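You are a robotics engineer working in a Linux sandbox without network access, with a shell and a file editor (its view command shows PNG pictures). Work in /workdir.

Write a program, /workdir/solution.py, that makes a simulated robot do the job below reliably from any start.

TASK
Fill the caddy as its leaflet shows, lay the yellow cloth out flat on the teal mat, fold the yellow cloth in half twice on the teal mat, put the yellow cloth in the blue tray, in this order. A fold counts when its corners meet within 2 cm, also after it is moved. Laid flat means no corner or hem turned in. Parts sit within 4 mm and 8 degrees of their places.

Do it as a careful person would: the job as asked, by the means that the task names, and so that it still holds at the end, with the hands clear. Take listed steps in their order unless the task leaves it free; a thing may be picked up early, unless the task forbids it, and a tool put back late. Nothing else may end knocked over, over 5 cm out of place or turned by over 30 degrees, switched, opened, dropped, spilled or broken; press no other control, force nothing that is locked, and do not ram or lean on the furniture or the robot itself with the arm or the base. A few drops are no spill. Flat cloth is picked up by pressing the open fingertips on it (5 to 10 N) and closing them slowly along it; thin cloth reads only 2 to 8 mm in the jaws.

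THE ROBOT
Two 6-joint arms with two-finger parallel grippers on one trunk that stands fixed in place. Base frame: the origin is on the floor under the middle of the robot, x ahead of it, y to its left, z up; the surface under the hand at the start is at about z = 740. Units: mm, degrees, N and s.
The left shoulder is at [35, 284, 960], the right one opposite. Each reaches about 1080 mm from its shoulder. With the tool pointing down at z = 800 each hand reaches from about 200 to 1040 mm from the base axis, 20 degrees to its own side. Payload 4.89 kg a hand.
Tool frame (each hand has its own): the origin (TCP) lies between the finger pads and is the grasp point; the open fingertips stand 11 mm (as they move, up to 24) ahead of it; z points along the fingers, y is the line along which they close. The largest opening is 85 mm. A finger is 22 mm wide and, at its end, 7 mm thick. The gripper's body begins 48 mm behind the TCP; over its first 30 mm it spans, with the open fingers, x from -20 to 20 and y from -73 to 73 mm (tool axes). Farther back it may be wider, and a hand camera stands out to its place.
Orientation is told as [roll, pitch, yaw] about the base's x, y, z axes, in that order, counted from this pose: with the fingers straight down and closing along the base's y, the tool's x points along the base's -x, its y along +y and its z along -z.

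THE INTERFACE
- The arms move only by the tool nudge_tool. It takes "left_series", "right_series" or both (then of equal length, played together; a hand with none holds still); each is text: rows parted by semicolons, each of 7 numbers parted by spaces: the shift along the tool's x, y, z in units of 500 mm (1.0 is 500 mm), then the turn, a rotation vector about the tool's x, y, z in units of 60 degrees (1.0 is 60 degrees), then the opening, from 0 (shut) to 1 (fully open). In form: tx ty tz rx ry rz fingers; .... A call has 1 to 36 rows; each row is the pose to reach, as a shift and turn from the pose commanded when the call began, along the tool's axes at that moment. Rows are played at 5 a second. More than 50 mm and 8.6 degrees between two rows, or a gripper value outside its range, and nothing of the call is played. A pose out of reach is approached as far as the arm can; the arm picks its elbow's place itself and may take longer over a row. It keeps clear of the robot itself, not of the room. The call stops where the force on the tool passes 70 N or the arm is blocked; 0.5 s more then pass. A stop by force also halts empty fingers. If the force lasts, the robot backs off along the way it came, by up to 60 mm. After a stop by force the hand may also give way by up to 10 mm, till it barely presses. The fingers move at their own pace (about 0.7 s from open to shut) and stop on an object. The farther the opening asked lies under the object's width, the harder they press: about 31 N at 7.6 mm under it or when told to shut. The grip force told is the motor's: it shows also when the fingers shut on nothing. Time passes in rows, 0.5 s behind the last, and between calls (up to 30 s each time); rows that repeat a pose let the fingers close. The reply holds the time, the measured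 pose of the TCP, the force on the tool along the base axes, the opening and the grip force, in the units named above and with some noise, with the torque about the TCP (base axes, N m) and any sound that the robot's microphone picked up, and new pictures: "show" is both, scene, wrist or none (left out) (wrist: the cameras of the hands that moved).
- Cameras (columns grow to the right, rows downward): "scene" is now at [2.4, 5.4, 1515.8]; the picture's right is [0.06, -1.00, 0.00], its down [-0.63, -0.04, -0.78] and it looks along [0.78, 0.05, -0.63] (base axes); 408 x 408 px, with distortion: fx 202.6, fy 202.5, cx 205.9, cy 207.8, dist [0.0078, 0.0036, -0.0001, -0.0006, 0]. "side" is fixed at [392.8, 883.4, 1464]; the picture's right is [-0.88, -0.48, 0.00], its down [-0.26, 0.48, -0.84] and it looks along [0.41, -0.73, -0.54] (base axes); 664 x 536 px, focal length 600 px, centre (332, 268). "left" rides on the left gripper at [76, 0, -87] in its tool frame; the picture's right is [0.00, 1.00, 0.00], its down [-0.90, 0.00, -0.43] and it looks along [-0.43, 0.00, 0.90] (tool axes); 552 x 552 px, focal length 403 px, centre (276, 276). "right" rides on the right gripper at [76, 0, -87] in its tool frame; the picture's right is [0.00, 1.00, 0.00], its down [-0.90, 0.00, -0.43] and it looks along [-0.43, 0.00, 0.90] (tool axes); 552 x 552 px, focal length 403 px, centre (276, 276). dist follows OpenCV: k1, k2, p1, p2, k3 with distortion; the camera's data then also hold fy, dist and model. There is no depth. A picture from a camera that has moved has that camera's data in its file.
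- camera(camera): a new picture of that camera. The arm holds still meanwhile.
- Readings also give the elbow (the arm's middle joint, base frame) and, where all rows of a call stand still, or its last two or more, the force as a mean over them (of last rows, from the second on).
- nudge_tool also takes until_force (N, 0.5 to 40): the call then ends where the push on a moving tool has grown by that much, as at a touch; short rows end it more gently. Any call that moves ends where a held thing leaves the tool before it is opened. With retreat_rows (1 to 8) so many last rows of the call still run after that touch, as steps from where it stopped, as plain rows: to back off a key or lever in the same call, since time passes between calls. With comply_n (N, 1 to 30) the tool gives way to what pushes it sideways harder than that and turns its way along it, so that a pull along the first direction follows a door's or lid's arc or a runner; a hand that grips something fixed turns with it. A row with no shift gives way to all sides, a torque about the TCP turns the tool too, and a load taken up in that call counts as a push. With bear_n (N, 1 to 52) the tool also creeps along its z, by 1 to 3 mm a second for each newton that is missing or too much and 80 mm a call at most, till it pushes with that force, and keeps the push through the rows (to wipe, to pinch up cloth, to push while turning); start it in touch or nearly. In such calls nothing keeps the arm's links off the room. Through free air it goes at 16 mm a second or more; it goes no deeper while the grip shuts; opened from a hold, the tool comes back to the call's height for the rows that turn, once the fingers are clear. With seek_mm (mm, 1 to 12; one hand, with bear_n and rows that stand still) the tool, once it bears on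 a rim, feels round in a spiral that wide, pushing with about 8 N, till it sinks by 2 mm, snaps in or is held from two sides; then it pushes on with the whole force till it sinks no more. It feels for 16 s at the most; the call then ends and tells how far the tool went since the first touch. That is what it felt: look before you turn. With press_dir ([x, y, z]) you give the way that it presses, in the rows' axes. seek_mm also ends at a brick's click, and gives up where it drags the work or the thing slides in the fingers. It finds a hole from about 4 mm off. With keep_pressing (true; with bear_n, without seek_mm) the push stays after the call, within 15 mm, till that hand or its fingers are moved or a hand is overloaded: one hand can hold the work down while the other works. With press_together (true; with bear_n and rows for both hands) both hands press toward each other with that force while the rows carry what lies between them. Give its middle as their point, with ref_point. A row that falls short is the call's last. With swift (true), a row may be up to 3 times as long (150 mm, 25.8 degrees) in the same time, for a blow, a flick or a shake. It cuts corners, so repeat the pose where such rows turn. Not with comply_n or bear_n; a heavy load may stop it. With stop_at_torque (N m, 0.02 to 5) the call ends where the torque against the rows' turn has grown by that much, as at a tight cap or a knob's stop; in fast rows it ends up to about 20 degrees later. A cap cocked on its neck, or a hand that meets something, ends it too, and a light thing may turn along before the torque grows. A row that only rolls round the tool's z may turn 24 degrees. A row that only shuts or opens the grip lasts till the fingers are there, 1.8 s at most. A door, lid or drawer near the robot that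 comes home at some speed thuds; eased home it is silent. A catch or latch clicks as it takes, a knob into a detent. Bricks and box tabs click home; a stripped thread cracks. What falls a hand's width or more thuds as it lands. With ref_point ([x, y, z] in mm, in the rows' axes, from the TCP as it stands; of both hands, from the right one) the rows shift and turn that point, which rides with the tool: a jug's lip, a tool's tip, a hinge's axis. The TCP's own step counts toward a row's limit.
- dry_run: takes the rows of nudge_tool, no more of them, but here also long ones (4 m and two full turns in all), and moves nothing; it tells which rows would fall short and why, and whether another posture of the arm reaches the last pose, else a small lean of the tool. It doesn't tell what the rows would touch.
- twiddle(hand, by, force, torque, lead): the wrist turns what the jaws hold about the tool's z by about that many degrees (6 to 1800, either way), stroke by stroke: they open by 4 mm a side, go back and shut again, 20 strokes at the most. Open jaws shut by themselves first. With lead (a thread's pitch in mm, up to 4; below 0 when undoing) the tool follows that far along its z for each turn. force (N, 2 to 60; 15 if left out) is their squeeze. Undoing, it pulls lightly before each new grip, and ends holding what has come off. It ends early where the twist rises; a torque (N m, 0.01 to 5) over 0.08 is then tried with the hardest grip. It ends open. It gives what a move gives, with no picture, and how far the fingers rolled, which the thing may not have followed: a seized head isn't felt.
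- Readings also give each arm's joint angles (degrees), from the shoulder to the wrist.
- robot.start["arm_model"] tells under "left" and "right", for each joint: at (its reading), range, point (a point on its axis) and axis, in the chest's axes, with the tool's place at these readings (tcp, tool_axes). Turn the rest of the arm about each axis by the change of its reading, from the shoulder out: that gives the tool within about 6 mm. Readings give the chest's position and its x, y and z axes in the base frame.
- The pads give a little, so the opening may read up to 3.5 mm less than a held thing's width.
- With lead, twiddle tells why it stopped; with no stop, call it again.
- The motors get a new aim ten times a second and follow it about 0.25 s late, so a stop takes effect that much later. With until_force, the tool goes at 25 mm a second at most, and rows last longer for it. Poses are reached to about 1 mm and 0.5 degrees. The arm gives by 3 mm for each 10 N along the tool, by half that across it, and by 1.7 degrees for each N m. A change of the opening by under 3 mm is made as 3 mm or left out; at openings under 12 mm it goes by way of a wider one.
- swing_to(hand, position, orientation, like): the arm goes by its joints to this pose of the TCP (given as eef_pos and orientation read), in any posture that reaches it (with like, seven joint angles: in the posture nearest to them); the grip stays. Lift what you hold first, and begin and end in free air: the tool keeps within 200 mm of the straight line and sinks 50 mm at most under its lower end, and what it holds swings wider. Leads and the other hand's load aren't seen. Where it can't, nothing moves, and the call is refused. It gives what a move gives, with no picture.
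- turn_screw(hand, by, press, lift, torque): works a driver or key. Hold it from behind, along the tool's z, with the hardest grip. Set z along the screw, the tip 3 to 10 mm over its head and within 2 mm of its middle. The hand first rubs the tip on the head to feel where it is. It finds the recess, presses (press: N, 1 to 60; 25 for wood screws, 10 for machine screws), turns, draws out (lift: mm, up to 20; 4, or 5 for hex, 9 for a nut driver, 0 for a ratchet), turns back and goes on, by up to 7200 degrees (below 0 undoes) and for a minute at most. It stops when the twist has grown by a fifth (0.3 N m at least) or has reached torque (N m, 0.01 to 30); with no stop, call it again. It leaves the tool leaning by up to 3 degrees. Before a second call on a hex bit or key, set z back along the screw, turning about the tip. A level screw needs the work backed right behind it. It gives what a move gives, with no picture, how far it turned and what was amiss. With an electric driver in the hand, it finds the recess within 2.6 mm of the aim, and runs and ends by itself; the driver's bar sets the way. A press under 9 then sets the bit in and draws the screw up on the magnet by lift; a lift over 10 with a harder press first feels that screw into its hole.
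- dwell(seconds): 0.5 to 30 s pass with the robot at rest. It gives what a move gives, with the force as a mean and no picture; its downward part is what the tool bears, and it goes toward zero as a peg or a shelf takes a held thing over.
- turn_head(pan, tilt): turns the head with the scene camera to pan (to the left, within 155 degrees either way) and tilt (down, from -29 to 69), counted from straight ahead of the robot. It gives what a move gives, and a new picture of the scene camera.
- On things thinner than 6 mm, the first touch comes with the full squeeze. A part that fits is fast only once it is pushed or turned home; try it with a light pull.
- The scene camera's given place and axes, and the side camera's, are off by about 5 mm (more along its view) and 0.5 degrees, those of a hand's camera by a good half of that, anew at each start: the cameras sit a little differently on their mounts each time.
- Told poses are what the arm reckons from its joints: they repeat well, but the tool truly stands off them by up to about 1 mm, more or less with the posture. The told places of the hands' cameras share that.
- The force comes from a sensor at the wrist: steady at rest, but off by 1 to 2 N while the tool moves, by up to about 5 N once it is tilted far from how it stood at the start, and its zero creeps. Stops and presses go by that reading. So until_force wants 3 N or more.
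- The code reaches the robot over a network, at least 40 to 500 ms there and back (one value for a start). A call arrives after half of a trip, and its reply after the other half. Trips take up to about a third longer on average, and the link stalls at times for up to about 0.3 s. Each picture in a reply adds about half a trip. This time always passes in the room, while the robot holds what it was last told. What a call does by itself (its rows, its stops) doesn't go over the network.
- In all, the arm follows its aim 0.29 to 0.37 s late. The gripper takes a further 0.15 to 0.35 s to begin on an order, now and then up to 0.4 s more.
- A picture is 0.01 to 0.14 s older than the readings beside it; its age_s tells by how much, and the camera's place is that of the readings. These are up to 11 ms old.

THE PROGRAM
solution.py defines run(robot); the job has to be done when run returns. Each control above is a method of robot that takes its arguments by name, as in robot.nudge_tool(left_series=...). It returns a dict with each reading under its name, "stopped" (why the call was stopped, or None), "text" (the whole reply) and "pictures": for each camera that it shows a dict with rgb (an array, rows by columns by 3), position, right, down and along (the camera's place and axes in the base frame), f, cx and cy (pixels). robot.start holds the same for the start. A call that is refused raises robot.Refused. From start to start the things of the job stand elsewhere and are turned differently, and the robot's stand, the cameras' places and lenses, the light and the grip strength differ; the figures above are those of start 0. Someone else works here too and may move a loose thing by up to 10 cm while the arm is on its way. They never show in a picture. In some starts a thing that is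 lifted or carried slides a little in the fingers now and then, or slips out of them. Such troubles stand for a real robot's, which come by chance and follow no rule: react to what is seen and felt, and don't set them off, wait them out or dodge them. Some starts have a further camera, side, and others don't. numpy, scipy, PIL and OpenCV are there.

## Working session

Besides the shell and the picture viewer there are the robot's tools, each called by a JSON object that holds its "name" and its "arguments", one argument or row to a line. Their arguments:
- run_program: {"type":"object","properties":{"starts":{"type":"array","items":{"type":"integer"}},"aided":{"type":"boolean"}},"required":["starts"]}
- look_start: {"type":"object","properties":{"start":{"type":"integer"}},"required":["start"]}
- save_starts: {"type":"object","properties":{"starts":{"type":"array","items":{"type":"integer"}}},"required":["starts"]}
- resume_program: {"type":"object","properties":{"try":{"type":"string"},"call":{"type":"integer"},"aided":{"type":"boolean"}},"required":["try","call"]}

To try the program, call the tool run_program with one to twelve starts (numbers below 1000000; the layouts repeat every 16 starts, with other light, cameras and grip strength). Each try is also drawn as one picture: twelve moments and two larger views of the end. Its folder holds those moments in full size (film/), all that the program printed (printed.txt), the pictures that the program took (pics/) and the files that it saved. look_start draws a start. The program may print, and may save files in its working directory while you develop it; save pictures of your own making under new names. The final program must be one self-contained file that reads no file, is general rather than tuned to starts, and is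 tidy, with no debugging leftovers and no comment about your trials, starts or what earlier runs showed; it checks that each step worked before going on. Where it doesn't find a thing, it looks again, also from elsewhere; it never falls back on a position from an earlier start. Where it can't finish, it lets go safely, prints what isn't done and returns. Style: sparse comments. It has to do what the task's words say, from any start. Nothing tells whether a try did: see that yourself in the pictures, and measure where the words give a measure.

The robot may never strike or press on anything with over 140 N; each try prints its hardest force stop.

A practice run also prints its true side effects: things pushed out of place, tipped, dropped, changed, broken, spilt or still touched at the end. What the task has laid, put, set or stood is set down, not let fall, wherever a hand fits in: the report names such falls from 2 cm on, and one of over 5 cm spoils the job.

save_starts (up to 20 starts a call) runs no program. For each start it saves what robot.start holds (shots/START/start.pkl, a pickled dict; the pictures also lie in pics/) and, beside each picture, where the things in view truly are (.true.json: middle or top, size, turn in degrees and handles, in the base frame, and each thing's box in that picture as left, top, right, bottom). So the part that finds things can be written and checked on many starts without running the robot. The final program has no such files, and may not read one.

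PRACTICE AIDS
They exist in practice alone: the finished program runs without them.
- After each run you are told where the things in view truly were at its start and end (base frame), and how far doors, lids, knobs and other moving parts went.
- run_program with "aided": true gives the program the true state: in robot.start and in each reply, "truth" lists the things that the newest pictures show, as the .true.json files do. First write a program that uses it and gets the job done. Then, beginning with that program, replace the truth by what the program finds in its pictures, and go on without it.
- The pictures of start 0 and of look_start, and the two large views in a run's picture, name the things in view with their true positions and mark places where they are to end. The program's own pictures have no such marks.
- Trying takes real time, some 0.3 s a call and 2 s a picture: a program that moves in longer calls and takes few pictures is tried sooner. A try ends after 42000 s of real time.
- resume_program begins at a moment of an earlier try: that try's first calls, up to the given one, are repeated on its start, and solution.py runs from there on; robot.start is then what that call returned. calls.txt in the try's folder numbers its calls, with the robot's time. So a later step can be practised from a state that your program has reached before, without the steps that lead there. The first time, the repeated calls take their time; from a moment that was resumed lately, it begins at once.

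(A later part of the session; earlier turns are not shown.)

```bash
cd /workdir && cat src/h_cloth.py
```

```text
# ---------------------------------------------------------------- spreading, folding and putting away the cloth

class Cloth:
    """The work on the cloth. It is taken by its faces where it has been made to stand over the table's edge."""

    TOP, OVERHANG, STANDOFF, DEPTH, INSET = MAT_HEIGHT + 1, 23.0, 3.0, 9.0, 20.0

    def __init__(self, bench):
        self.bench, self.rig, self.fingers = bench, bench.rig, Fingers(bench)
        self.edge = bench.edge
        self.lane = -np.clip(0.15 * bench.mat[1], -15, 30)
        self.xy = np.array([140.0, -320.0])
        self.misses = 0

    def run(self):
        for _ in range(3):
            flat = self.spread()
            try:
                self.put_away(self.fold_again(self.fold_once(flat)))
                return
            except Setback as setback:
                note("@@SETBACK", setback)
                self.set_down()
        raise Trouble("the cloth is not folded and in the tray")

    # -- looking

    def outline(self, views, thickness=1.0):
        outline = Outline(self.bench, views, self.xy, thickness)
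        if not outline.found:
            raise Setback("the cloth is not where it was")
        return outline

    def find(self, thickness=1.0):
        """The cloth's whole outline, wherever it lies, as the right hand sees it from two sides or more."""
        bench, arm, views = self.bench, self.rig.arms["right"], []

        def sighted(view, xy):
            outline = Outline(bench, [view], own_axes(xy, bench.mat), thickness)
            return outline.middle if outline.found else None

        bench.park("left")
        for yaw in (0, 90, -50, 140, 30):
            xy = bench.on_mat(*self.xy)[:2]
            views.append(bench.look("right", xy, 410, roll=yaw - arm.bearing(xy)))
            outline = Outline(bench, views, self.xy, thickness)
            if not outline.found:
                self.xy, views = bench.search("yellow cloth", sighted, xy), []
                bench.park("left")
            elif outline.whole and len(views) > 1:
                break
            else:
                self.xy = outline.middle if outline.whole else (outline.middle + outline.points[outline.cut].mean(0)) / 2
        outline = self.outline(views, thickness)
        self.xy = outline.middle
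        note("@find", len(views), round(outline.share, 2), show=outline)
        return outline

    def watch(self, hands, x, y, span, bank):
        """What these hands see from well above the table, their cameras looking in from both sides."""
        fingers = self.fingers
        ways = {}
        for hand in hands:
            grip = abreast(np.array([x, y]), span, 0.0)[hand].but(bank=bank)
            ways[hand] = [fingers.in_reach(hand, fingers.pose(grip, WIDE, 250))]
        if len(hands) > 1 and fingers.tips("left")[1] - fingers.tips("right")[1] < 150:
            ways = {h: [shifted(self.rig.pose(h), (0, 70 * OUTER[h], 40))] + way for h, way in ways.items()}
        fingers.check(self.rig.move(ways, gaps=dict.fromkeys(hands, WIDE), step=44, settle=3))
        return {hand: self.rig.view(hand) for hand in hands}

    def watch_edge(self, hands, y, span):
        self.xy = np.array([self.edge + 120, y])
        return self.watch(hands, self.edge - 75, y, span, 25)

    def see(self, xy, thickness=1.0):
        """The outline of the cloth that has been laid down here."""
        self.xy = np.array(xy)
        outline = self.outline(self.watch(HANDS, xy[0] - 45, xy[1], 220, 10).values(), thickness)
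        note("@see", round(outline.share, 2), outline.whole, sides_of(outline.box())[:2], sides_of(outline.quad()).round(),
             [(round(c.angle), round(c.blunt), round(c.merit, 1)) for c in outline.corners], show=outline)
        self.xy = outline.middle
        return outline

    # -- taking

    def take_heap(self, outline):
        """Pinches the cloth near a tip that sticks out, and a little off the cloth's diagonal."""
        fingers = self.fingers
        gap = min(40.0 + 10 * self.misses, 70)
        tip = max(outline.points, key=lambda p: norm(p - outline.middle) - 0.5 * norm(p))
        near = outline.points[np.abs(np.linalg.norm(outline.points - tip, axis=1) - 50) < 3]
        inward = unit(near.mean(0) - tip)
        target = tip + (gap / 2 + 21) * inward - 14 * left_of(inward) * np.sign(left_of(inward)[0])
        spots = outline.origin + 4 * np.argwhere(outline.depths[::4, ::4] > 9)[:, ::-1]
        base = own_axes(self.rig.arms["right"].base, self.bench.mat)
        best = (np.inf, None)
        for xy in sorted(spots, key=lambda p: norm(p - target)):
            if norm(xy - target) / 4 > best[0]:
                break
            for out in heading(xy - base) + np.array([90, 70, 110, 50, 130]):
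                if outline.depth(np.array([xy + a * (gap / 2 + 3) * toward(out) for a in (-1, 1)])).min() > 5:
                    grip = Grip(xy, self.TOP, 1, out)
                    best = min(best, (fingers.orient("right", grip, gap) + norm(xy - target) / 4, grip), key=lambda b: b[0])
        grip = best[1]
        if grip is None:
            raise Trouble("the cloth is out of reach")
        seen = self.outline([fingers.hover("right", grip, 170)])
        note("@hover", tip, target, grip.place, seen.depth(grip.place[None]), norm(seen.middle - outline.middle), show=seen)
        if np.linalg.norm(seen.points - tip, axis=1).min() > 18 or seen.depth(grip.place[None])[0] < 4:
            raise Setback("the cloth is not where it was")
        if not fingers.pinch("right", grip, gap):
            self.misses += 1
            raise Setback("the fingers shut on nothing")
        away = unit(base - grip.place)
        fingers.sweep({"right": grip.but(out=heading(away), lean=0.0, side=np.sign(toward(grip.out + 90 * grip.side) @ left_of(away)))},
                      (30, 200, 0), (70, 410, 0), step=28, settle=0)

    def take_tip(self, hand, outline):
        """Takes the cloth by the tip that trails toward the robot. The other hand holds on, if there is room for it."""
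        fingers, holder, slid = self.fingers, other(hand), False
        for _ in range(8):
            tip = outline.points[np.argmin(outline.points[:, 0])]
            missing = tip[0] - (self.edge - self.OVERHANG - 4)
            if slid and missing < 11:
                y = outline.points[np.abs(outline.points[:, 0] - tip[0] - 6) < 6, 1]
                fingers.clamp({hand: Grip((self.edge - self.STANDOFF, y[np.abs(y - tip[1]) < 25].mean()), 2.0, OUTER[hand])})
                return
            row = np.c_[np.full(121, max(tip[0] + 46, self.edge + 16)), tip[1] + np.arange(-60, 61)]
            press = row[np.argmax(np.minimum(outline.depth(row), 18) - np.abs(row[:, 1] - tip[1]) / 10)]
            held, step, slid = fingers.tips(holder), missing if missing > 16 or slid else -50.0, False
            if fingers.holds(holder):
                step = step / np.ceil(abs(step) / 80)
                grips = {holder: Grip(held, self.TOP, OUTER[holder], lean=10.0)}
                if norm(held[:2] - (step, 0) - press) < 165:
                    fingers.sweep(grips, (-20, self.lowest(moved(grips, (20, 0))), 0))
                    fingers.drop(holder)
                    self.bench.park(holder)
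                    step = 0
                else:
                    fingers.sweep(grips, (step, held[2] - self.TOP, -15), settle=0)
                    step = max(step, 0)
            if step:
                fingers.slide({hand: Grip(press, self.TOP, -1, 90, lean=22.0)}, 12.0, np.array([-step, 0]))
                slid = step > 0
            outline = self.outline(self.watch_edge([hand], tip[1], 0).values())
            note("@tip", outline.points[:, 0].min() - self.edge, show=outline)
        raise Setback("the cloth does not slide")

    def slide_hem(self, left, right, thickness):
        """Slides the hem between these corners over the table's edge."""
        middle, span, out = (left + right) / 2, norm(left - right), heading(left - right) + 90
        goal = np.array([self.edge - self.OVERHANG, np.clip(middle[1], self.lane - 25, self.lane + 25)])
        behind = max(self.OVERHANG + 18, self.edge + 18 - min(left[0], right[0]))
        if span > 200:
            presses = {h: Grip(goal + (behind, side * (span / 2 - 42)), self.TOP, -1, 90) for h, side in OUTER.items()}
        else:
            presses = {"right": Grip(goal + (behind, 0), self.TOP, -1, 90)}
        self.slide_to(presses, goal, middle, out, 40.0 if span > 200 else 76.0)
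        return goal[1]

    def slide_to(self, presses, goal, middle, out, gap):
        """Slides a hem from middle, facing out, to the goal, facing the robot. The presses are given at their end."""
        angle, end = wrap(180 - out), middle_of(presses)
        start = middle + spin(-angle)[:2, :2] @ (end - goal)
        self.fingers.slide(moved(presses, start - end, -angle), gap, end - start, angle)

    def take_hem(self, y, width, thickness, hands=HANDS):
        """Takes the hem that lies about the table's edge; returns the grips, and each corner's place from its grip."""
        for _ in range(4):
            views = self.watch_edge(hands, y, 220 * (len(hands) - 1))
            box = self.outline(views.values(), thickness).box()
            own = {hand: self.outline([views.get(hand, views["right"])], thickness) for hand in HANDS}
            corners = {hand: own[hand].tip_near(xy) for hand, xy in zip(HANDS, box)}
            grips = {}
            for hand in hands:
                y = corners[hand][1] - OUTER[hand] * self.INSET if len(hands) > 1 else box[:2, 1].mean()
                grips[hand] = Grip((self.edge - self.STANDOFF, y), 2.0, OUTER[hand], lean=24.0 * (width < 200 and len(hands) > 1))
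            over = np.array([self.edge - own[hand].nearest_at(grip.place[1]) for hand, grip in grips.items()])
            note("@hem", over, [c.round() for c in corners.values()], show=own["left"], also=own["right"])
            if np.abs(over - self.OVERHANG).max() < 10:
                self.fingers.clamp(grips)
                return grips, {h: np.array([-self.DEPTH, OUTER[h] * self.INSET]) for h in grips}
            ends = list(corners.values())
            if len(hands) > 1 and np.isfinite(over).all():
                ends = [np.array([self.edge - o, corner[1]]) for o, corner in zip(over, ends)]
            y = self.slide_hem(*ends, thickness)
        raise Setback("the cloth does not slide")

    def set_down(self):
        """Lays on the mat whatever the hands still hold, and frees them."""
        rig, fingers = self.rig, self.fingers
        for hand in HANDS:
            if not fingers.holds(hand) or fingers.tips(hand)[2] < 85:
                if rig.gaps[hand] == 0:
                    fingers.drop(hand)
                self.bench.park(hand)
        holding = [hand for hand in HANDS if fingers.holds(hand)]
        if holding:
            self.xy = np.array([-30.0, self.lane])
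            grips = abreast(self.xy, 150 * (len(holding) - 1), self.TOP)
            rig.move({h: [fingers.in_reach(h, fingers.pose(grips[h], 0, z)) for z in (fingers.tips(h)[2], 15)] for h in holding}, step=20)
            fingers.drop(*holding)

    # -- spreading

    def lowest(self, grips):
        """How low the hands may go here."""
        return next((z for z in range(15, 150, 15)
                     if self.bench.clearance([self.fingers.pose(g, 50, z) for g in grips.values()], 50).min() > 15), 150)

    def trail(self, hands):
        """Hangs the cloth from these hands before the table, and draws it up over the edge; returns its y."""
        fingers, front = self.fingers, np.array([self.edge - 55, self.lane - 15])
        if len(hands) == 1:
            hand, side = hands[0], OUTER[hands[0]]
            fingers.sweep({hand: Grip(front, self.TOP, side)}, (0, 410, 0), step=28)
            fingers.sweep({hand: Grip(front, self.TOP, side)}, (0, 220, 0), (-100, 120, 0), step=28, settle=0)
            fingers.sweep({hand: Grip(front + (370, side * 125), self.TOP, side, lean=10.0)}, (0, 90, -10))
            return front[1] + side * 35
        span = np.clip(norm(fingers.tips("left") - fingers.tips("right")) - 25, 170, 300)
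        fingers.sweep(abreast(front, span, self.TOP, 25), (-120, 170, 15), (0, 320, 0), step=26)
        span = fingers.stretch(410)
        fingers.sweep(abreast(front, span, self.TOP, 25), (0, 305, 0), (-10, 190, 0), step=24, settle=0)
        grips = abreast(front + (370 if span < 305 else 300, 0), span, self.TOP, 10)
        height = self.lowest(grips)
        fingers.sweep(grips, (130, max(80, height), -5), (0, height, -5), step=18)
        return front[1]

    def open_out(self, outline):
        """The lowest tip of a hanging cloth is a corner; hung by that and one more spot, it is a neighbouring corner."""
        fingers, hands = self.fingers, ["right"]
        self.take_heap(outline)
        for _ in range(7):
            y = self.trail(hands)
            if len(hands) > 1:
                fingers.drop(hands.pop(0))
            free = other(hands[0])
            outline = self.outline(self.watch_edge([free], y, 60).values())
            note("@trailed", round(outline.share, 2), outline.points[:, 0].min() - self.edge, outline.open_hem(), show=outline)
            if outline.open_hem():
                break
            self.take_tip(free, outline)
            hands = [hand for hand in hands if fingers.holds(hand)] + [free]
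        self.set_down()
        return y

    def lay_flat(self, y):
        fingers = self.fingers
        grips, _ = self.take_hem(y, CLOTH_SIDE, 1.0)
        depth, middle = self.DEPTH, np.array([-MAT_SIDE / 2 + 38, self.lane])
        hang, span = CLOTH_SIDE - depth, grips["left"].place[1] - grips["right"].place[1]
        fingers.sweep(abreast(middle, span, self.TOP), (20, 190, 30), (-100, hang + 45, 15), step=26)
        grips = abreast(middle, fingers.stretch(CLOTH_SIDE - 2 * self.INSET + 4), self.TOP)
        fingers.sweep(grips, (-130, hang + 45, 15), (-298, hang + 40, 25), (-300, hang + 12, 25), step=24, settle=4)
        fingers.sweep(grips, (-245, hang - 25, 25), (-120, 122, 35), (-25, 22, 50), (0, 8, 52), step=18)
        fingers.slip_out(grips)
        return self.see(middle + (CLOTH_SIDE / 2 - depth, 0))

    def spread(self):
        """Returns the outline of the flat cloth."""
        outline, lays = None, 0
        for _ in range(8):
            try:
                outline = outline or self.find()
                if np.abs(outline.points).max() < MAT_SIDE / 2 + 4 and outline.flat(lenience=lays // 2):
                    return outline
                y = self.slide_hem(*outline.quad()[:2], 1.0) if outline.open_hem() else self.open_out(outline)
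                outline, lays = self.lay_flat(y), lays + 1
            except Setback as setback:
                note("@@SETBACK", setback)
                self.set_down()
                outline = None
        raise Trouble("the cloth will not lie flat")

    # -- folding

    def fold(self, y, width, thickness, near):
        """Hangs the cloth by its near hem, lays half of it away from the robot and brings the hem back over it."""
        fingers = self.fingers
        grips, offsets = self.take_hem(y, width, thickness)
        depth, half = -np.mean([offset[0] for offset in offsets.values()]), CLOTH_SIDE / 2
        hang, rest = CLOTH_SIDE - depth, half - depth
        grips = moved({h: g.but(z=MAT_HEIGHT + thickness) for h, g in grips.items()}, (near + depth, self.lane) - middle_of(grips))
        fingers.sweep(grips, (60, 190, 30), (28, hang + 35, 8), (28, hang + 10, 0), step=24, settle=4)
        fingers.sweep(grips, (-30, hang - 28, -5), (-rest - 15, rest + 8, -5), (-rest + 25, rest - 4, -8), step=16, settle=3)
        lower = {}
        for hand, grip in grips.items():
            outline = self.outline([self.rig.view(hand)], thickness)
            corner = outline.corner_near(grip.place + offsets[hand], 55)
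            note("@lower", hand, corner and (corner.tip - grip.place - offsets[hand], corner.tip, corner.merit), show=outline)
            if corner is None:
                raise Setback("the lower hem does not lie flat")
            lower[hand] = corner.tip
        angle = heading(lower["left"] - lower["right"]) - heading(sum(OUTER[h] * (g.place + offsets[h]) for h, g in grips.items()))
        ends = np.mean([lower[h] - spin(angle)[:2, :2] @ offsets[h] for h in HANDS], 0)
        grips = moved(grips, ends - middle_of(grips), angle)
        fingers.sweep(grips, (-rest + 30, rest - 8, 5), (-65, 90, 25), (-30, 48, 42), step=14)
        note("@@near", eyes=grips)
        fingers.sweep(grips, (0, 9 + thickness, 50), step=10)
        note("@@placed", eyes=grips)
        fingers.slip_out(grips)
        return self.folded(ends + (rest / 2, 0), 3 * thickness, width, half)

    def folded(self, xy, thickness, width, length):
        """The outline, if it is an oblong of about this size."""
        outline = self.see(xy, thickness)
        if np.abs(sides_of(outline.box())[:2] - (width, length)).max() > 35:
            raise Setback("the fold is not even")
        return outline

    def fold_once(self, flat):
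        note("@FLAT")
        return self.fold(self.slide_hem(*flat.quad()[:2], 1.0), CLOTH_SIDE, 1.0, -168.0)

    def fold_again(self, strip):
        """Turns the doubled cloth so that one end stands over the edge, and folds it from there."""
        note("@FOLD1")
        box, goal = strip.box(), np.array([self.edge - self.OVERHANG, self.lane])
        near, ends = ("right", box[1:3]) if self.bench.mat[1] > 0 else ("left", box[[3, 0]])
        presses = {hand: Grip(goal + (behind, 0), self.TOP, -1, 90, lean) for hand, behind, lean in ((near, 50, 8), (other(near), 262, 0))}
        self.slide_to(presses, goal, ends.mean(0), heading(ends[0] - ends[1]) + 90, 64.0)
        return self.fold(goal[1], CLOTH_SIDE / 2, 3.0, -176.0)

    def put_away(self, stack):
        bench, fingers = self.bench, self.fingers
        note("@FOLD2")
        bench.park("left")
        fingers.slide({"right": Grip(stack.box().mean(0), self.TOP, -1, 0)}, 76.0, np.zeros(2), 180)
        grips, _ = self.take_hem(stack.middle[1], CLOTH_SIDE / 2, 6.0, ["right"])
        hang = CLOTH_SIDE / 2 - self.DEPTH
        fingers.sweep(grips, (-60, 110, 35), (-90, hang + 60, 10), settle=0)
        for _ in range(4):
            out, tray = 180 + wrap(bench.tray[3] - bench.mat[3], 90), own_axes(bench.tray, bench.mat)
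            grips = {"right": Grip(tray + 60 * toward(out), TRAY_FLOOR, -1, out)}
            fingers.sweep(grips, (-150, hang + 70, 10), step=26, settle=3)
            if self.tray_stands():
                break
        fingers.sweep(grips, (-175, hang + 60, 15), (-165, hang + 22, 15), (-95, hang - 25, 20), (0, 12, 40), step=16)
        fingers.slip_out(grips, 0.9)
        self.xy = tray
        outline = self.find(9)
        note("@TRAY", sides_of(outline.box())[:2])
        if np.abs(own_axes(placed(np.c_[outline.points, 0 * outline.points[:, 0]], bench.mat), bench.tray)).max() > TRAY_SIDE / 2 + 4:
            raise Setback("the cloth is not in the tray")

    def tray_stands(self):
        """Looks past the hanging cloth at the tray, notes where it is, and tells whether it has stayed."""
        bench, view = self.bench, self.rig.view("right")
        view.clear *= cv2.dilate(view.colour("yellow"), np.ones((13, 13))) < 0.3
        was = bench.tray
        fits = [TRAY.fit([view], where, reaches=(14, 7, 4, 2))
                for where, _ in TRAY.candidates([view], was[:3], 130)]
        best = max(fits, key=lambda where: np.prod(TRAY.support(view, where)))
        note("@tray", best - was, TRAY.support(view, best))
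        if TRAY.support(view, best)[0] > 0.6:
            bench.tray = best
        return norm(bench.tray[:2] - was[:2]) < 8
```

```bash
cd /workdir && cat src/f_outline.py src/c_rig.py
```

```text
# ---------------------------------------------------------------- seeing the cloth

CLOTH_SIDE = 290.0


class Corner:
    """A corner of an anticlockwise outline, with the straight edges that leave it forward and backward."""

    def __init__(self, points, k):
        self.edges, self.runs, middles = [], [], []
        for way in (1, -1):
            line = points[(k + way * np.arange(5, 150)) % len(points)]
            middle = line[:35].mean(0)
            edge = np.linalg.svd(line[:35] - middle)[2][0]
            edge *= np.sign(edge @ (line[34] - line[0]))
            astray = np.abs((line - middle) @ left_of(edge)) > 3 + 0.1 * np.arange(len(line))
            self.edges.append(edge), middles.append(middle), self.runs.append(5 + np.argmax(np.r_[astray, True]))
        self.angle = (heading(self.edges[1]) - heading(self.edges[0])) % 360
        self.out = heading(-self.edges[0] - self.edges[1])
        along = np.linalg.lstsq(np.c_[self.edges[0], -self.edges[1]], middles[1] - middles[0], rcond=None)[0]
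        meeting = middles[0] + along[0] * self.edges[0]
        self.blunt = float(np.linalg.norm(points - meeting, axis=1).min())
        self.tip = meeting if self.blunt < 6 else points[k]
        # How much it looks like one of the cloth's own corners, lying flat.
        self.merit = (ramp(abs(self.angle - 86), 48, 10) * ramp(self.blunt, 14, 3)
                      * (0.3 + 0.7 * ramp(min(self.runs), 20, 70)))


class Outline:
    """The cloth's outline at the height of the table, in the mat's axes, from one or more pictures."""

    def __init__(self, bench, views, about, thickness=1.0):
        origin = np.rint(about) - 330
        ground = origin + np.stack(np.meshgrid(np.arange(660.0), np.arange(660.0)), -1)
        places = placed(np.dstack([ground, np.full(ground.shape[:2], MAT_HEIGHT + thickness)]), bench.mat)
        on_mat = np.abs(ground).max(-1) < MAT_SIDE / 2 - 6
        cloth, seen = np.ones_like(on_mat), np.zeros_like(on_mat)
        for view in views:
            pixels = view.project(places)
            yellow, teal, black = (view.sample(view.colour(name), pixels) for name in ("yellow", "teal", "black"))
            open_mat, hidden = (cv2.dilate(m, np.ones((7, 7))) > 0.5 for m in (np.maximum(yellow, teal), black))
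            known = (view.sample(view.clear, pixels) > 0.9) & np.where(on_mat, open_mat, ~hidden | (yellow > 0.5))
            cloth &= (yellow > 0.5) | ~known
            seen |= known
        mask = cv2.morphologyEx((cloth & seen).astype(np.uint8), cv2.MORPH_OPEN, np.ones((2, 2)))
        contours = cv2.findContours(mask, cv2.RETR_EXTERNAL, cv2.CHAIN_APPROX_NONE)[0]
        self.share = max(map(cv2.contourArea, contours), default=0.0) / CLOTH_SIDE ** 2
        self.corners, self.found = [], self.share > 0.03
        if not self.found:
            return
        contour = max(contours, key=cv2.contourArea)
        contour = contour[::int(np.sign(cv2.contourArea(contour, True))), 0].astype(float)
        contour = ndimage.gaussian_filter1d(contour, 1.5, axis=0, mode="wrap")
        lengths = np.r_[0, np.cumsum(np.linalg.norm(np.diff(contour, axis=0), axis=1))]
        cells = np.column_stack([np.interp(np.arange(lengths[-1]), lengths, c) for c in contour.T])
        self.points = cells + origin - 0.5
        inside = cv2.drawContours(0 * mask, [cells.astype(np.int32)], 0, 1, -1)
        self.origin, self.depths = origin, cv2.distanceTransform(inside, cv2.DIST_L2, 5)
        self.middle = origin + np.argwhere(inside)[:, ::-1].mean(0)
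        self.cut = ndimage.minimum_filter(seen, 7)[tuple(cells[:, ::-1].astype(int).T)] == 0
        self.whole = self.cut.sum() < 8
        ahead, back = (np.roll(self.points, k, 0) - self.points for k in (-16, 16))
        angles = np.degrees(np.arctan2(back[:, 1], back[:, 0]) - np.arctan2(ahead[:, 1], ahead[:, 0])) % 360
        peaks = (angles == ndimage.minimum_filter1d(angles, 31, mode="wrap")) & (angles < 140)
        peaks &= ~ndimage.maximum_filter1d(self.cut, 45, mode="wrap")
        self.corners = [Corner(self.points, k) for k in np.flatnonzero(peaks)]

    def depth(self, xy):
        """How far these places lie inside the outline."""
        return ndimage.map_coordinates(self.depths, (xy - self.origin).T[::-1], order=0).T

    def corner_near(self, xy, within):
        near = [corner for corner in self.corners if norm(corner.tip - xy) < within]
        return max(near, key=lambda corner: corner.merit - 0.01 * norm(corner.tip - xy), default=None)

    def box(self):
        """The tightest rectangle's corners: near left, near right, far right, far left."""
        box = cv2.boxPoints(cv2.minAreaRect(self.points.astype(np.float32))).astype(float)
        return np.array(sorted(box, key=lambda p: (heading(p - box.mean(0)) - 90) % 360))

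    def tip_near(self, xy):
        corner = self.corner_near(xy, 30)
        return corner.tip if corner else self.points[np.argmin(np.linalg.norm(self.points - xy, axis=1))]

    def quad(self):
        """The four corners in the order of box."""
        return np.array([self.tip_near(xy) for xy in self.box()])

    def nearest_at(self, y):
        """How near to the robot the cloth comes at this y, over a finger's width."""
        strips = [self.points[np.abs(self.points[:, 1] - y - aside) < 1.5, 0] for aside in (-8, 0, 8)]
        return float(np.mean([x.min() if len(x) else np.inf for x in strips]))

    def open_hem(self):
        """Whether the side toward the robot looks like a whole hem with both its corners."""
        left, right = (self.corner_near(xy, 60) for xy in self.box()[:2])
        return bool(self.share > 0.7 and left and right and min(left.merit, right.merit) > 0.2
                    and 235 < norm(left.tip - right.tip) < 310 and abs(heading(left.tip - right.tip) - 90) < 35)

    def flat(self, lenience=0):
        corners = [self.corner_near(xy, 30) for xy in self.box()]
        return (self.share > 0.95 - 0.01 * lenience and sides_of(self.quad()).min() > CLOTH_SIDE - 14 - 3 * lenience
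                and all(c and c.blunt < 5 + lenience and abs(c.angle - 90) < 22 + 3 * lenience for c in corners))


def sides_of(quad):
    return np.linalg.norm(quad - np.roll(quad, -1, 0), axis=1)

# ---------------------------------------------------------------- arms

class Arm:
    """Closed-form reach of one arm, from the model that the robot gives."""

    def __init__(self, start, hand):
        model = start["arm_model"][hand]
        p = np.array(model["point"], float)
        across = np.array(model["axis"][1], float)
        self.base = p[0] + start["chest position"]
        self.length = sum(norm(v - across * (v @ across)) for v in (p[3] - p[1], p[4] - p[3]))
        self.offset = float((p[5] - p[0]) @ across)
        self.wrist = abs(float((p[6] - p[5]) @ model["axis"][5]))
        self.tool = abs(float((model["tcp"] - p[5]) @ model["axis"][6]))

    def bearing(self, position):
        w = np.asarray(position[:2]) - self.base[:2]
        return heading(w) - np.degrees(np.arcsin(np.clip(self.offset / max(norm(w), 1.0), -1, 1)))

    def solve(self, pose):
        """The arm's spare length, and the wrist's roll, at this pose."""
        axes = axes_of(pose)
        centre = pose[:3] - self.tool * axes[:, 2]
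        out = at(toward(self.bearing(centre)), 0.0)
        across = np.cross(UP, out)
        link = unit(np.cross(axes[:, 2], across))
        joint = centre - self.base - self.wrist * link
        roll = np.degrees(np.arctan2(np.cross(link, axes[:, 0]) @ axes[:, 2], -link @ axes[:, 0]))
        return self.length - np.hypot(joint @ out, joint[2]), roll

    def reaches(self, *poses, spare=6.0):
        return all(left >= spare and abs(roll) <= 166 for left, roll in map(self.solve, poses))

    def unwound(self, pose):
        """The same pose, its yaw counted so that going straight to it stays in the wrist's range."""
        bearing = self.bearing(pose[:3] - self.tool * axes_of(pose)[:, 2])
        roll = self.solve(pose)[1]
        return np.r_[pose[:3], bearing + roll + wrap(pose[3] - bearing - roll), pose[4:]]


class Rig:
    """Moves the hands through poses given in the base frame."""

    def __init__(self, robot):
        self.robot = robot
        self.reply = robot.start
        self.arms = {hand: Arm(robot.start, hand) for hand in HANDS}
        self.gaps = {hand: min(WIDE, self.gap(hand)) for hand in HANDS}
        self.mounts = {}
        self.gains = {name: white_gains(picture) for name, picture in robot.start["pictures"].items()}

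    def pose(self, hand):
        roll, pitch, yaw = self.reply[hand + "_orientation"]
        return self.arms[hand].unwound(pose_of(self.reply[hand + "_eef_pos"], yaw, -pitch, roll))

    def gap(self, hand):
        return float(self.reply[hand + "_finger_gap"])

    def force(self, hand):
        return np.array(self.reply[hand + "_wrist_force"], float)

    def play(self, rows, **options):
        """Plays rows of (pose, gap) for one hand or both; returns why the robot stopped, if it did."""
        total, done = len(next(iter(rows.values()))), 0
        while done < total:
            origin = {hand: self.pose(hand) for hand in rows}
            count = min(36, total - done)
            while count > 1 and any(norm(r[done + count - 1][0][3:] - origin[h][3:]) > 165 for h, r in rows.items()):
                count -= 1
            series = {}
            for hand, own in rows.items():
                axes = axes_of(origin[hand])
                lines = []
                for pose, gap in own[done:done + count]:
                    shift = axes.T @ (pose[:3] - origin[hand][:3]) / 500
                    rotation = Rotation.from_matrix(axes.T @ axes_of(pose)).as_rotvec(degrees=True) / 60
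                    lines.append(" ".join(f"{v:.5f}" for v in (*shift, *rotation, np.clip(gap / WIDE, 0, 1))))
                    self.gaps[hand] = gap
                series[hand + "_series"] = ";".join(lines)
            self.reply = self.robot.nudge_tool(**series, **options)
            done += count
            if self.reply["stopped"]:
                return self.reply["stopped"]
            if done < total and any(norm(self.pose(h)[:3] - r[done - 1][0][:3]) > 8 for h, r in rows.items()):
                return "fell short"
        return None

    def move(self, paths, step=36.0, gaps=None, settle=1, **options):
        """Moves through the poses of each hand's path, leg by leg, the hands keeping time."""
        here = {hand: self.pose(hand) for hand in paths}
        rows = {hand: [] for hand in paths}
        gaps = {**self.gaps, **(gaps or {})}
        for leg in zip(*paths.values()):
            goal = {hand: self.arms[hand].unwound(pose) for hand, pose in zip(paths, leg)}
            n = int(max(max(norm(goal[h][:3] - here[h][:3]) / step,
                            np.abs(goal[h][3:] - here[h][3:]).sum() / 7.5) for h in paths)) + 1
            for hand in paths:
                rows[hand] += [(p, gaps[hand]) for p in np.linspace(here[hand], goal[hand], n + 1)[1:]]
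            here = goal
        return self.play({hand: r + r[-1:] * settle for hand, r in rows.items()}, **options)

    def go(self, hand, *poses, gap=None, **options):
        return self.move({hand: poses}, gaps=None if gap is None else {hand: gap}, **options)

    def grip(self, gaps, rows=3, **options):
        """Takes the fingers evenly to these openings while the hands stand still."""
        return self.play({hand: [(self.pose(hand), g) for g in np.r_[np.linspace(self.gaps[hand], gap, rows + 1)[1:], gap]]
                          for hand, gap in gaps.items()}, **options)

    def view(self, camera, picture=None):
        picture = picture or self.robot.camera(camera=camera)["pictures"][camera]
        gains = self.gains[camera] if camera in self.gains else white_gains(picture)
        return View(picture, gains, self.mounts.get(camera), self.gap(camera) if camera in HANDS else None)
```

```bash
cd /workdir && cat src/d_bench.py src/a_base.py
```

```text
# ---------------------------------------------------------------- the work bench

@functools.lru_cache(maxsize=None)
def hand_balls(gap):
    """Balls (x, y, z, radius) in tool axes that cover the hand and its camera."""
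    points = np.vstack([(a + b) / 2 for block in gripper_blocks(gap)[:4]
                        for a, b in itertools.combinations_with_replacement(block, 2)])
    points = np.unique(np.rint(points), axis=0)
    return np.vstack([np.c_[points, np.zeros(len(points))], [0, 0, -95, 45], [0, 0, -160, 48],
                      [*(CAMERA + [5, 0, -15]), 32], [45, 0, -115, 22], [-50, 0, -125, 30]])


def eye_pose(target, distance, yaw, lean, above=6.0):
    """The tool pose whose camera sees the target at this distance, some degrees above the picture's middle."""
    axes = axes_of(pose_of((0, 0, 0), yaw, lean))
    along = axes @ turn([0, 1, 0], above - CAMERA_TILT) @ UP
    return pose_of(target - distance * along - axes @ CAMERA, yaw, lean)


class Bench:
    """What is known of the table, and how to get about over it."""

    def __init__(self, robot):
        self.rig = Rig(robot)
        self.table = 740.0
        self.mat = self.caddy = self.block = self.tray = self.edge = None
        self.parts = [Part("mould", "purple")] + [Part(kind, colour) for kind in RINGS for colour in ("white", "pink")]
        self.holds = {}

    def on_mat(self, x, y, z=0.0):
        return placed([x, y, z], self.mat)

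    def ground(self, xy):
        if self.caddy is not None and (np.abs(own_axes(xy, self.caddy)) < (115, 85)).all():
            return self.table + CADDY_FLOOR
        return self.table + MAT_HEIGHT * (np.abs(own_axes(xy, self.mat)).max() < MAT_SIDE / 2 + 12)

    def columns(self, skip=None):
        """What stands in the way, as upright cylinders (x, y, top, radius)."""
        found = [np.c_[placed(part.columns[:, :3], part.where), part.columns[:, 3]]
                 for part in self.parts if part.where is not None and part is not skip]
        if self.caddy is not None:
            rings = np.array([(side * x, y, z, r) for x, y, _, r, z in RINGS.values() for side in (-1, 1)])
            found.append(np.c_[placed(rings[:, :3], self.caddy), rings[:, 3]])
            found.append(np.c_[placed(sheet_of(170, 110, CADDY_FLOOR + 4, 4), self.caddy), np.full(16, 38)])
        if self.block is not None:
            found.append(np.c_[placed([(x, 0, 35) for x in (-28, 0, 28)], self.block), np.full(3, 32)])
        if self.tray is not None:
            found.append(np.c_[placed(rectangle(212, 212, TRAY_RIM, 14), self.tray), np.full(56, 8)])
        return np.vstack(found + [[0, 0, 0, 0]])

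    def clearance(self, poses, gap, skip=None, load=None):
        """The least room, at each pose, between the hand with its load and what stands on the table."""
        balls = hand_balls(round(gap))
        if load is not None:
            balls = np.vstack([balls, np.c_[load, np.zeros(len(load))]])
        columns, room = self.columns(skip), []
        for pose in poses:
            points = balls[:, :3] @ axes_of(pose).T + pose[:3]
            near = columns[(np.linalg.norm(columns[:, :2] - pose[:2], axis=1) < 260) | (columns[:, 3] == 0)]
            beside = np.linalg.norm(points[:, None, :2] - near[:, :2], axis=2) - near[:, 3]
            free = np.maximum(beside, points[:, None, 2] - near[:, 2]).min(1)
            if self.mat is not None:
                # The leaflet leans back behind the mat.
                ahead, aside = (own_axes(points, self.mat) - (MAT_SIDE / 2 + 45, -110)).T
                free = np.minimum(free, np.maximum(0.9 * (0.45 * (points[:, 2] - self.table) - ahead), -aside))
            free = np.minimum(free, np.where(balls[:, 3] > 0, points[:, 2] - self.table, np.inf))
            room.append((free - balls[:, 3]).min())
        return np.array(room)

    def drawn_in(self, hand, pose, by):
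        return shifted(pose, at(-by * unit(pose[:2] - self.rig.arms[hand].base[:2]), 0))

    def route(self, hand, goal, gap, skip=None, load=None):
        """The lowest of a few simple ways to the goal that stays in reach and clear of things."""
        arm = self.rig.arms[hand]
        start, goal = self.rig.pose(hand), arm.unwound(goal)
        need = min(14.0, self.clearance([start, goal], gap, skip, load).min() - 2)
        spare = min(4.0, arm.solve(start)[0] - 1)
        across = at(unit(spin(90)[:2, :2] @ (goal - start)[:2]), 0)
        lowest = min(start[2], goal[2])
        for z in [0.0, *np.arange(lowest + 20, max(lowest + 200, self.table + 300), 20)]:
            for inward, aside in ((0, 0), (60, 0), (0, 70), (0, -70), (130, 0), (220, 0)):
                ends = [at_height(p, max(p[2], z)) for p in (start, goal)]
                ends = [p if arm.reaches(p, spare=spare) else self.drawn_in(hand, p, 8 - arm.solve(p)[0]) for p in ends]
                vias = [shifted(self.drawn_in(hand, ends[0] + share * (ends[1] - ends[0]), inward), aside * across)
                        for share in (0.25, 0.75) if inward or aside]
                path = [start, ends[0], *vias, ends[1], goal]
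                path = [b for a, b in zip(path, path[1:]) if norm(b - a) > 1e-6] or [goal]
                steps = [p for a, b in zip([start] + path, path) for p in np.linspace(a, b, int(norm(b - a) / 12) + 2)]
                if arm.reaches(*steps, spare=spare) and all(
                        self.clearance([p], gap, skip, load)[0] >= need for p in steps):
                    return path
        raise Trouble(f"no free way for the {hand} hand")

    def travel(self, hand, goal, gap=None, **options):
        """Takes a hand to the goal. One that holds a part keeps its grip."""
        hold = self.holds.get(hand)
        gap = self.rig.gaps[hand] if gap is None or hold else gap
        path = self.route(hand, goal, max(gap, self.rig.gap(hand)), hold and hold.part, hold and hold.load())
        return self.rig.go(hand, *path, gap=gap, **options)

    def park(self, hand):
        """Takes a hand out of the other's way and out of the pictures."""
        arm = self.rig.arms[hand]
        side = np.sign(arm.base[1])
        y = side * np.clip(side * self.mat[1] + 420, 380, 620)
        goal = pose_of((540, y, self.table + 280), arm.bearing((540, y)))
        if norm(self.rig.pose(hand)[:3] - goal[:3]) > 30:
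            self.travel(hand, goal, WIDE)

    def look(self, hand, xy, distance=330.0, roll=0.0, lean=0.0):
        """A picture of a place on the table, from as nearly this side and distance as the arm allows."""
        arm = self.rig.arms[hand]
        target, yaw = at(xy, self.table + 15), arm.bearing(xy) + roll
        tilts = [lean + more * np.sign(np.cos(np.radians(roll))) for more in (0, 7, 14, 21)]
        poses = [eye_pose(target, distance, yaw, tilt) for tilt in tilts]
        poses = [at_height(pose, max(pose[2], self.table + 150 + 90 * (hand in self.holds))) for pose in poses]
        pose = next((p for p in poses if arm.reaches(p, spare=15)), poses[-1])
        while not arm.reaches(pose, spare=15) and norm(pose[:2] - arm.base[:2]) > 400:
            pose = self.drawn_in(hand, pose, 10)
        self.travel(hand, pose, WIDE, settle=2)
        return self.rig.view(hand)

    def spot(self, shape, views, xy, span, least, supported=0.55, allowed=None, z=None):
        """Where the pictures show this shape within span of xy, or None."""
        best = (0.0, None)
        for view in views:
            for where, score in shape.candidates([view], at(xy, self.table if z is None else z), span, allowed):
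                if score >= least:
                    where = shape.fit([view], where, reaches=(12, 7, 4, 2))
                    support, seen = shape.support(view, where)
                    if support > supported and seen > 0.45 and score * support * seen > best[0]:
                        best = (score * support * seen, where)
        return best[1]

    def search(self, name, finder, first, hands=HANDS):
        """Looks here and there over the table till the finder has its thing."""
        places = [(x, y) for y in (0, 220, 420, -220, -420, 620) for x in (-90, 90)]
        places = [self.on_mat(x, y)[:2] for x, y in places]
        for k, xy in enumerate([first, first] + sorted(places, key=lambda p: norm(p - first))):
            hand = max(hands, key=lambda h: 250 * (h == "left") - norm(xy - self.rig.arms[h].base[:2]))
            self.park(other(hand))
            found = finder(self.look(hand, xy, 340, roll=(0, 70, -40)[min(k, 2)]), xy)
            if found is not None:
                return found
        raise Trouble(f"the {name} is nowhere to be seen")

    def find_mat(self):
        rig = self.rig
        views = [rig.view(name, picture) for name, picture in rig.robot.start["pictures"].items() if name != "side"]
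        for pan in (0, 30, -30, None):
            where, score = next(MAT.candidates(views, np.array([800.0, 0.0, self.table]), 600))
            if score > 0.5:
                self.mat = stand(where, self.table, wrap(where[3], 90))
                return
            if pan is not None:
                views = [rig.view("scene", rig.robot.turn_head(pan=pan, tilt=42)["pictures"]["scene"])]
        raise Trouble("the teal mat is nowhere to be seen")

    def find_caddy(self, *hands):
        first = self.on_mat(50, 380)[:2] if self.caddy is None else self.caddy[:2]
        self.caddy = self.search("caddy", lambda view, xy: self.spot(CADDY, [view], xy, 200, 0.5, 0.4), first, hands or HANDS)

    def find_tray(self):
        first = self.on_mat(-90, -335)[:2] if self.tray is None else self.tray[:2]
        self.tray = self.search("blue tray", lambda view, xy: self.spot(TRAY, [view], xy, 200, 0.6), first, ["right"])

    def find_edge(self, views):
        """How far the table's near edge lies from the mat's middle."""
        steps = -MAT_SIDE / 2 - np.arange(6.0, 200.0)
        grid = np.stack(np.meshgrid(steps, np.arange(-180.0, 180.0, 6.0), [0.0]), -1)[:, :, 0]
        found = []
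        for view in views:
            pixels = view.project(placed(grid, self.mat))
            pale, seen = view.sample(view.colour("white"), pixels) > 0.5, view.sample(view.clear, pixels) > 0.9
            for row, shown in zip(pale, seen):
                k = np.argmin(row)
                if k > 5 and shown[:k + 8].all() and not row[k:k + 8].any() and own_axes(view.place, self.mat)[0] > steps[k] + 5:
                    found.append(steps[k] + 0.5)
        return float(np.median(found)) if len(found) >= 10 else None

    def survey(self):
        """Finds the fixtures and measures how the hands' cameras sit."""
        rig = self.rig
        self.find_mat()
        for _ in range(3):
            self.find_caddy()
            views = [self.look("left", self.caddy[:2], *how)
                     for how in ((225, 0, 0), (250, -75, -10), (270, -150, -20), (260, 110, -15))]
            mount, caddy = CADDY.calibrate(views, self.caddy, 1.0)
            if min(CADDY.support(view, caddy)[0] for view in views) > 0.8:
                break
        else:
            raise Trouble("the pictures of the caddy do not agree")
        rig.mounts["left"], self.caddy, self.table = mount, caddy, caddy[2]
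        self.park("left")
        self.mat[2] = self.table
        views = [self.look("right", self.on_mat(x, y)[:2], *how) for x, y, *how in
                 ((-20, -20, 400, 0, 0), (-110, -110, 230, -100, -15), (-20, -40, 380, 150, -20), (-100, -110, 240, 60, -15))]
        self.mat = MAT.fit(views[:1], self.mat, reaches=(30, 14, 7, 3))
        rig.mounts["right"], mat = MAT.calibrate(views, self.mat, 0.1)
        self.mat = stand(mat, self.table, mat[3])
        self.edge = self.find_edge(views)
        if self.edge is None:
            self.edge = self.search("table's edge", lambda view, _: self.find_edge([view]), self.on_mat(-MAT_SIDE / 2, 0)[:2])
        self.find_tray()
        return views


def other(hand):
    return HANDS[1 - HANDS.index(hand)]

"""Fills the pouring caddy, then spreads the yellow cloth, folds it twice and lays it in the tray."""
import copy
import functools
import itertools

import cv2
import numpy as np
from scipy import ndimage
from scipy.optimize import least_squares
from scipy.spatial.transform import Rotation

UP = np.array([0.0, 0.0, 1.0])
TOOL_DOWN = np.diag([-1.0, 1.0, -1.0])
HANDS = ("left", "right")


class Trouble(Exception):
    """A step that cannot be finished."""


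class Setback(Exception):
    """A step on the cloth that went wrong and can be begun again."""


# ---------------------------------------------------------------- geometry

def norm(v):
    return float(np.linalg.norm(v))


def unit(v):
    return np.asarray(v, float) / max(norm(v), 1e-9)


def wrap(angle, period=360.0):
    return (angle + period / 2) % period - period / 2


def heading(v):
    return float(np.degrees(np.arctan2(v[1], v[0])))


def toward(angle):
    return np.array([np.cos(np.radians(angle)), np.sin(np.radians(angle))])


def left_of(v):
    return np.array([-v[1], v[0]])


def at(xy, z):
    return np.array([xy[0], xy[1], z], float)


def turn(axis, angle):
    return Rotation.from_rotvec(unit(axis) * np.radians(angle)).as_matrix()


def spin(angle):
    c, s = toward(angle)
    return np.array([[c, -s, 0.0], [s, c, 0.0], [0.0, 0.0, 1.0]])


def pose_of(position, yaw=0.0, lean=0.0, bank=0.0):
    """A tool pose. A positive lean points the fingers along yaw, away from the hand's camera."""
    return np.array([*position, yaw, lean, bank], float)


def axes_of(pose):
    return Rotation.from_euler("xyz", [pose[5], -pose[4], pose[3]], degrees=True).as_matrix() @ TOOL_DOWN


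def pose_with(position, axes):
    bank, pitch, yaw = Rotation.from_matrix(axes @ TOOL_DOWN).as_euler("xyz", degrees=True)
    return pose_of(position, yaw, -pitch, bank)


def shifted(pose, shift):
    return np.r_[pose[:3] + np.asarray(shift, float), pose[3:]]


def backed(pose, by):
    return shifted(pose, -by * axes_of(pose)[:, 2])


def at_height(pose, z):
    return np.r_[pose[:2], z, pose[3:]]


def stand(xy, z, yaw=0.0):
    """Where a thing is: the middle of its foot, its yaw, and its tilt about the base's x and y."""
    return np.array([xy[0], xy[1], z, yaw, 0.0, 0.0], float)


def tilt_of(where):
    return Rotation.from_rotvec([where[4], where[5], 0.0], degrees=True).as_matrix()


def placed(points, where):
    return np.asarray(points, float) @ (tilt_of(where) @ spin(where[3])).T + where[:3]


def own_axes(points, where):
    return (np.asarray(points, float)[..., :2] - where[:2]) @ spin(where[3])[:2, :2]


def circle(radius, z, n=36, centre=(0.0, 0.0)):
    a = np.arange(n) * 2 * np.pi / n
    return np.c_[centre[0] + radius * np.cos(a), centre[1] + radius * np.sin(a), np.full(n, float(z))]


def oblong(length, width, z, n=48, power=4.0, centre=(0.0, 0.0)):
    a = (np.arange(n) + 0.5) * 2 * np.pi / n
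    c, s = np.cos(a) * length ** 0.7, np.sin(a) * width ** 0.7
    k = (np.abs(2 * c / length) ** power + np.abs(2 * s / width) ** power) ** (-1 / power)
    return np.c_[centre[0] + c * k, centre[1] + s * k, np.full(n, float(z))]


def rectangle(length, width, z, n=1, margin=0.0):
    corners = np.array([[1, 1], [-1, 1], [-1, -1], [1, -1], [1, 1]]) * [length / 2, width / 2]
    shares = np.linspace(margin, 1 - margin, n, endpoint=margin > 0)[:, None]
    xy = np.vstack([a + shares * (b - a) for a, b in zip(corners, corners[1:])])
    return np.c_[xy, np.full(len(xy), float(z))]


def disc(inner, outer, z):
    return np.vstack([circle(r, z, int(2 * r) + 4) for r in np.linspace(inner, outer, int((outer - inner) / 3) + 2)])


def sheet_of(length, width, z, n=14):
    x, y = np.meshgrid(np.linspace(-0.5, 0.5, n) * length, np.linspace(-0.5, 0.5, n) * width)
    return np.c_[x.ravel(), y.ravel(), np.full(n * n, float(z))]
```

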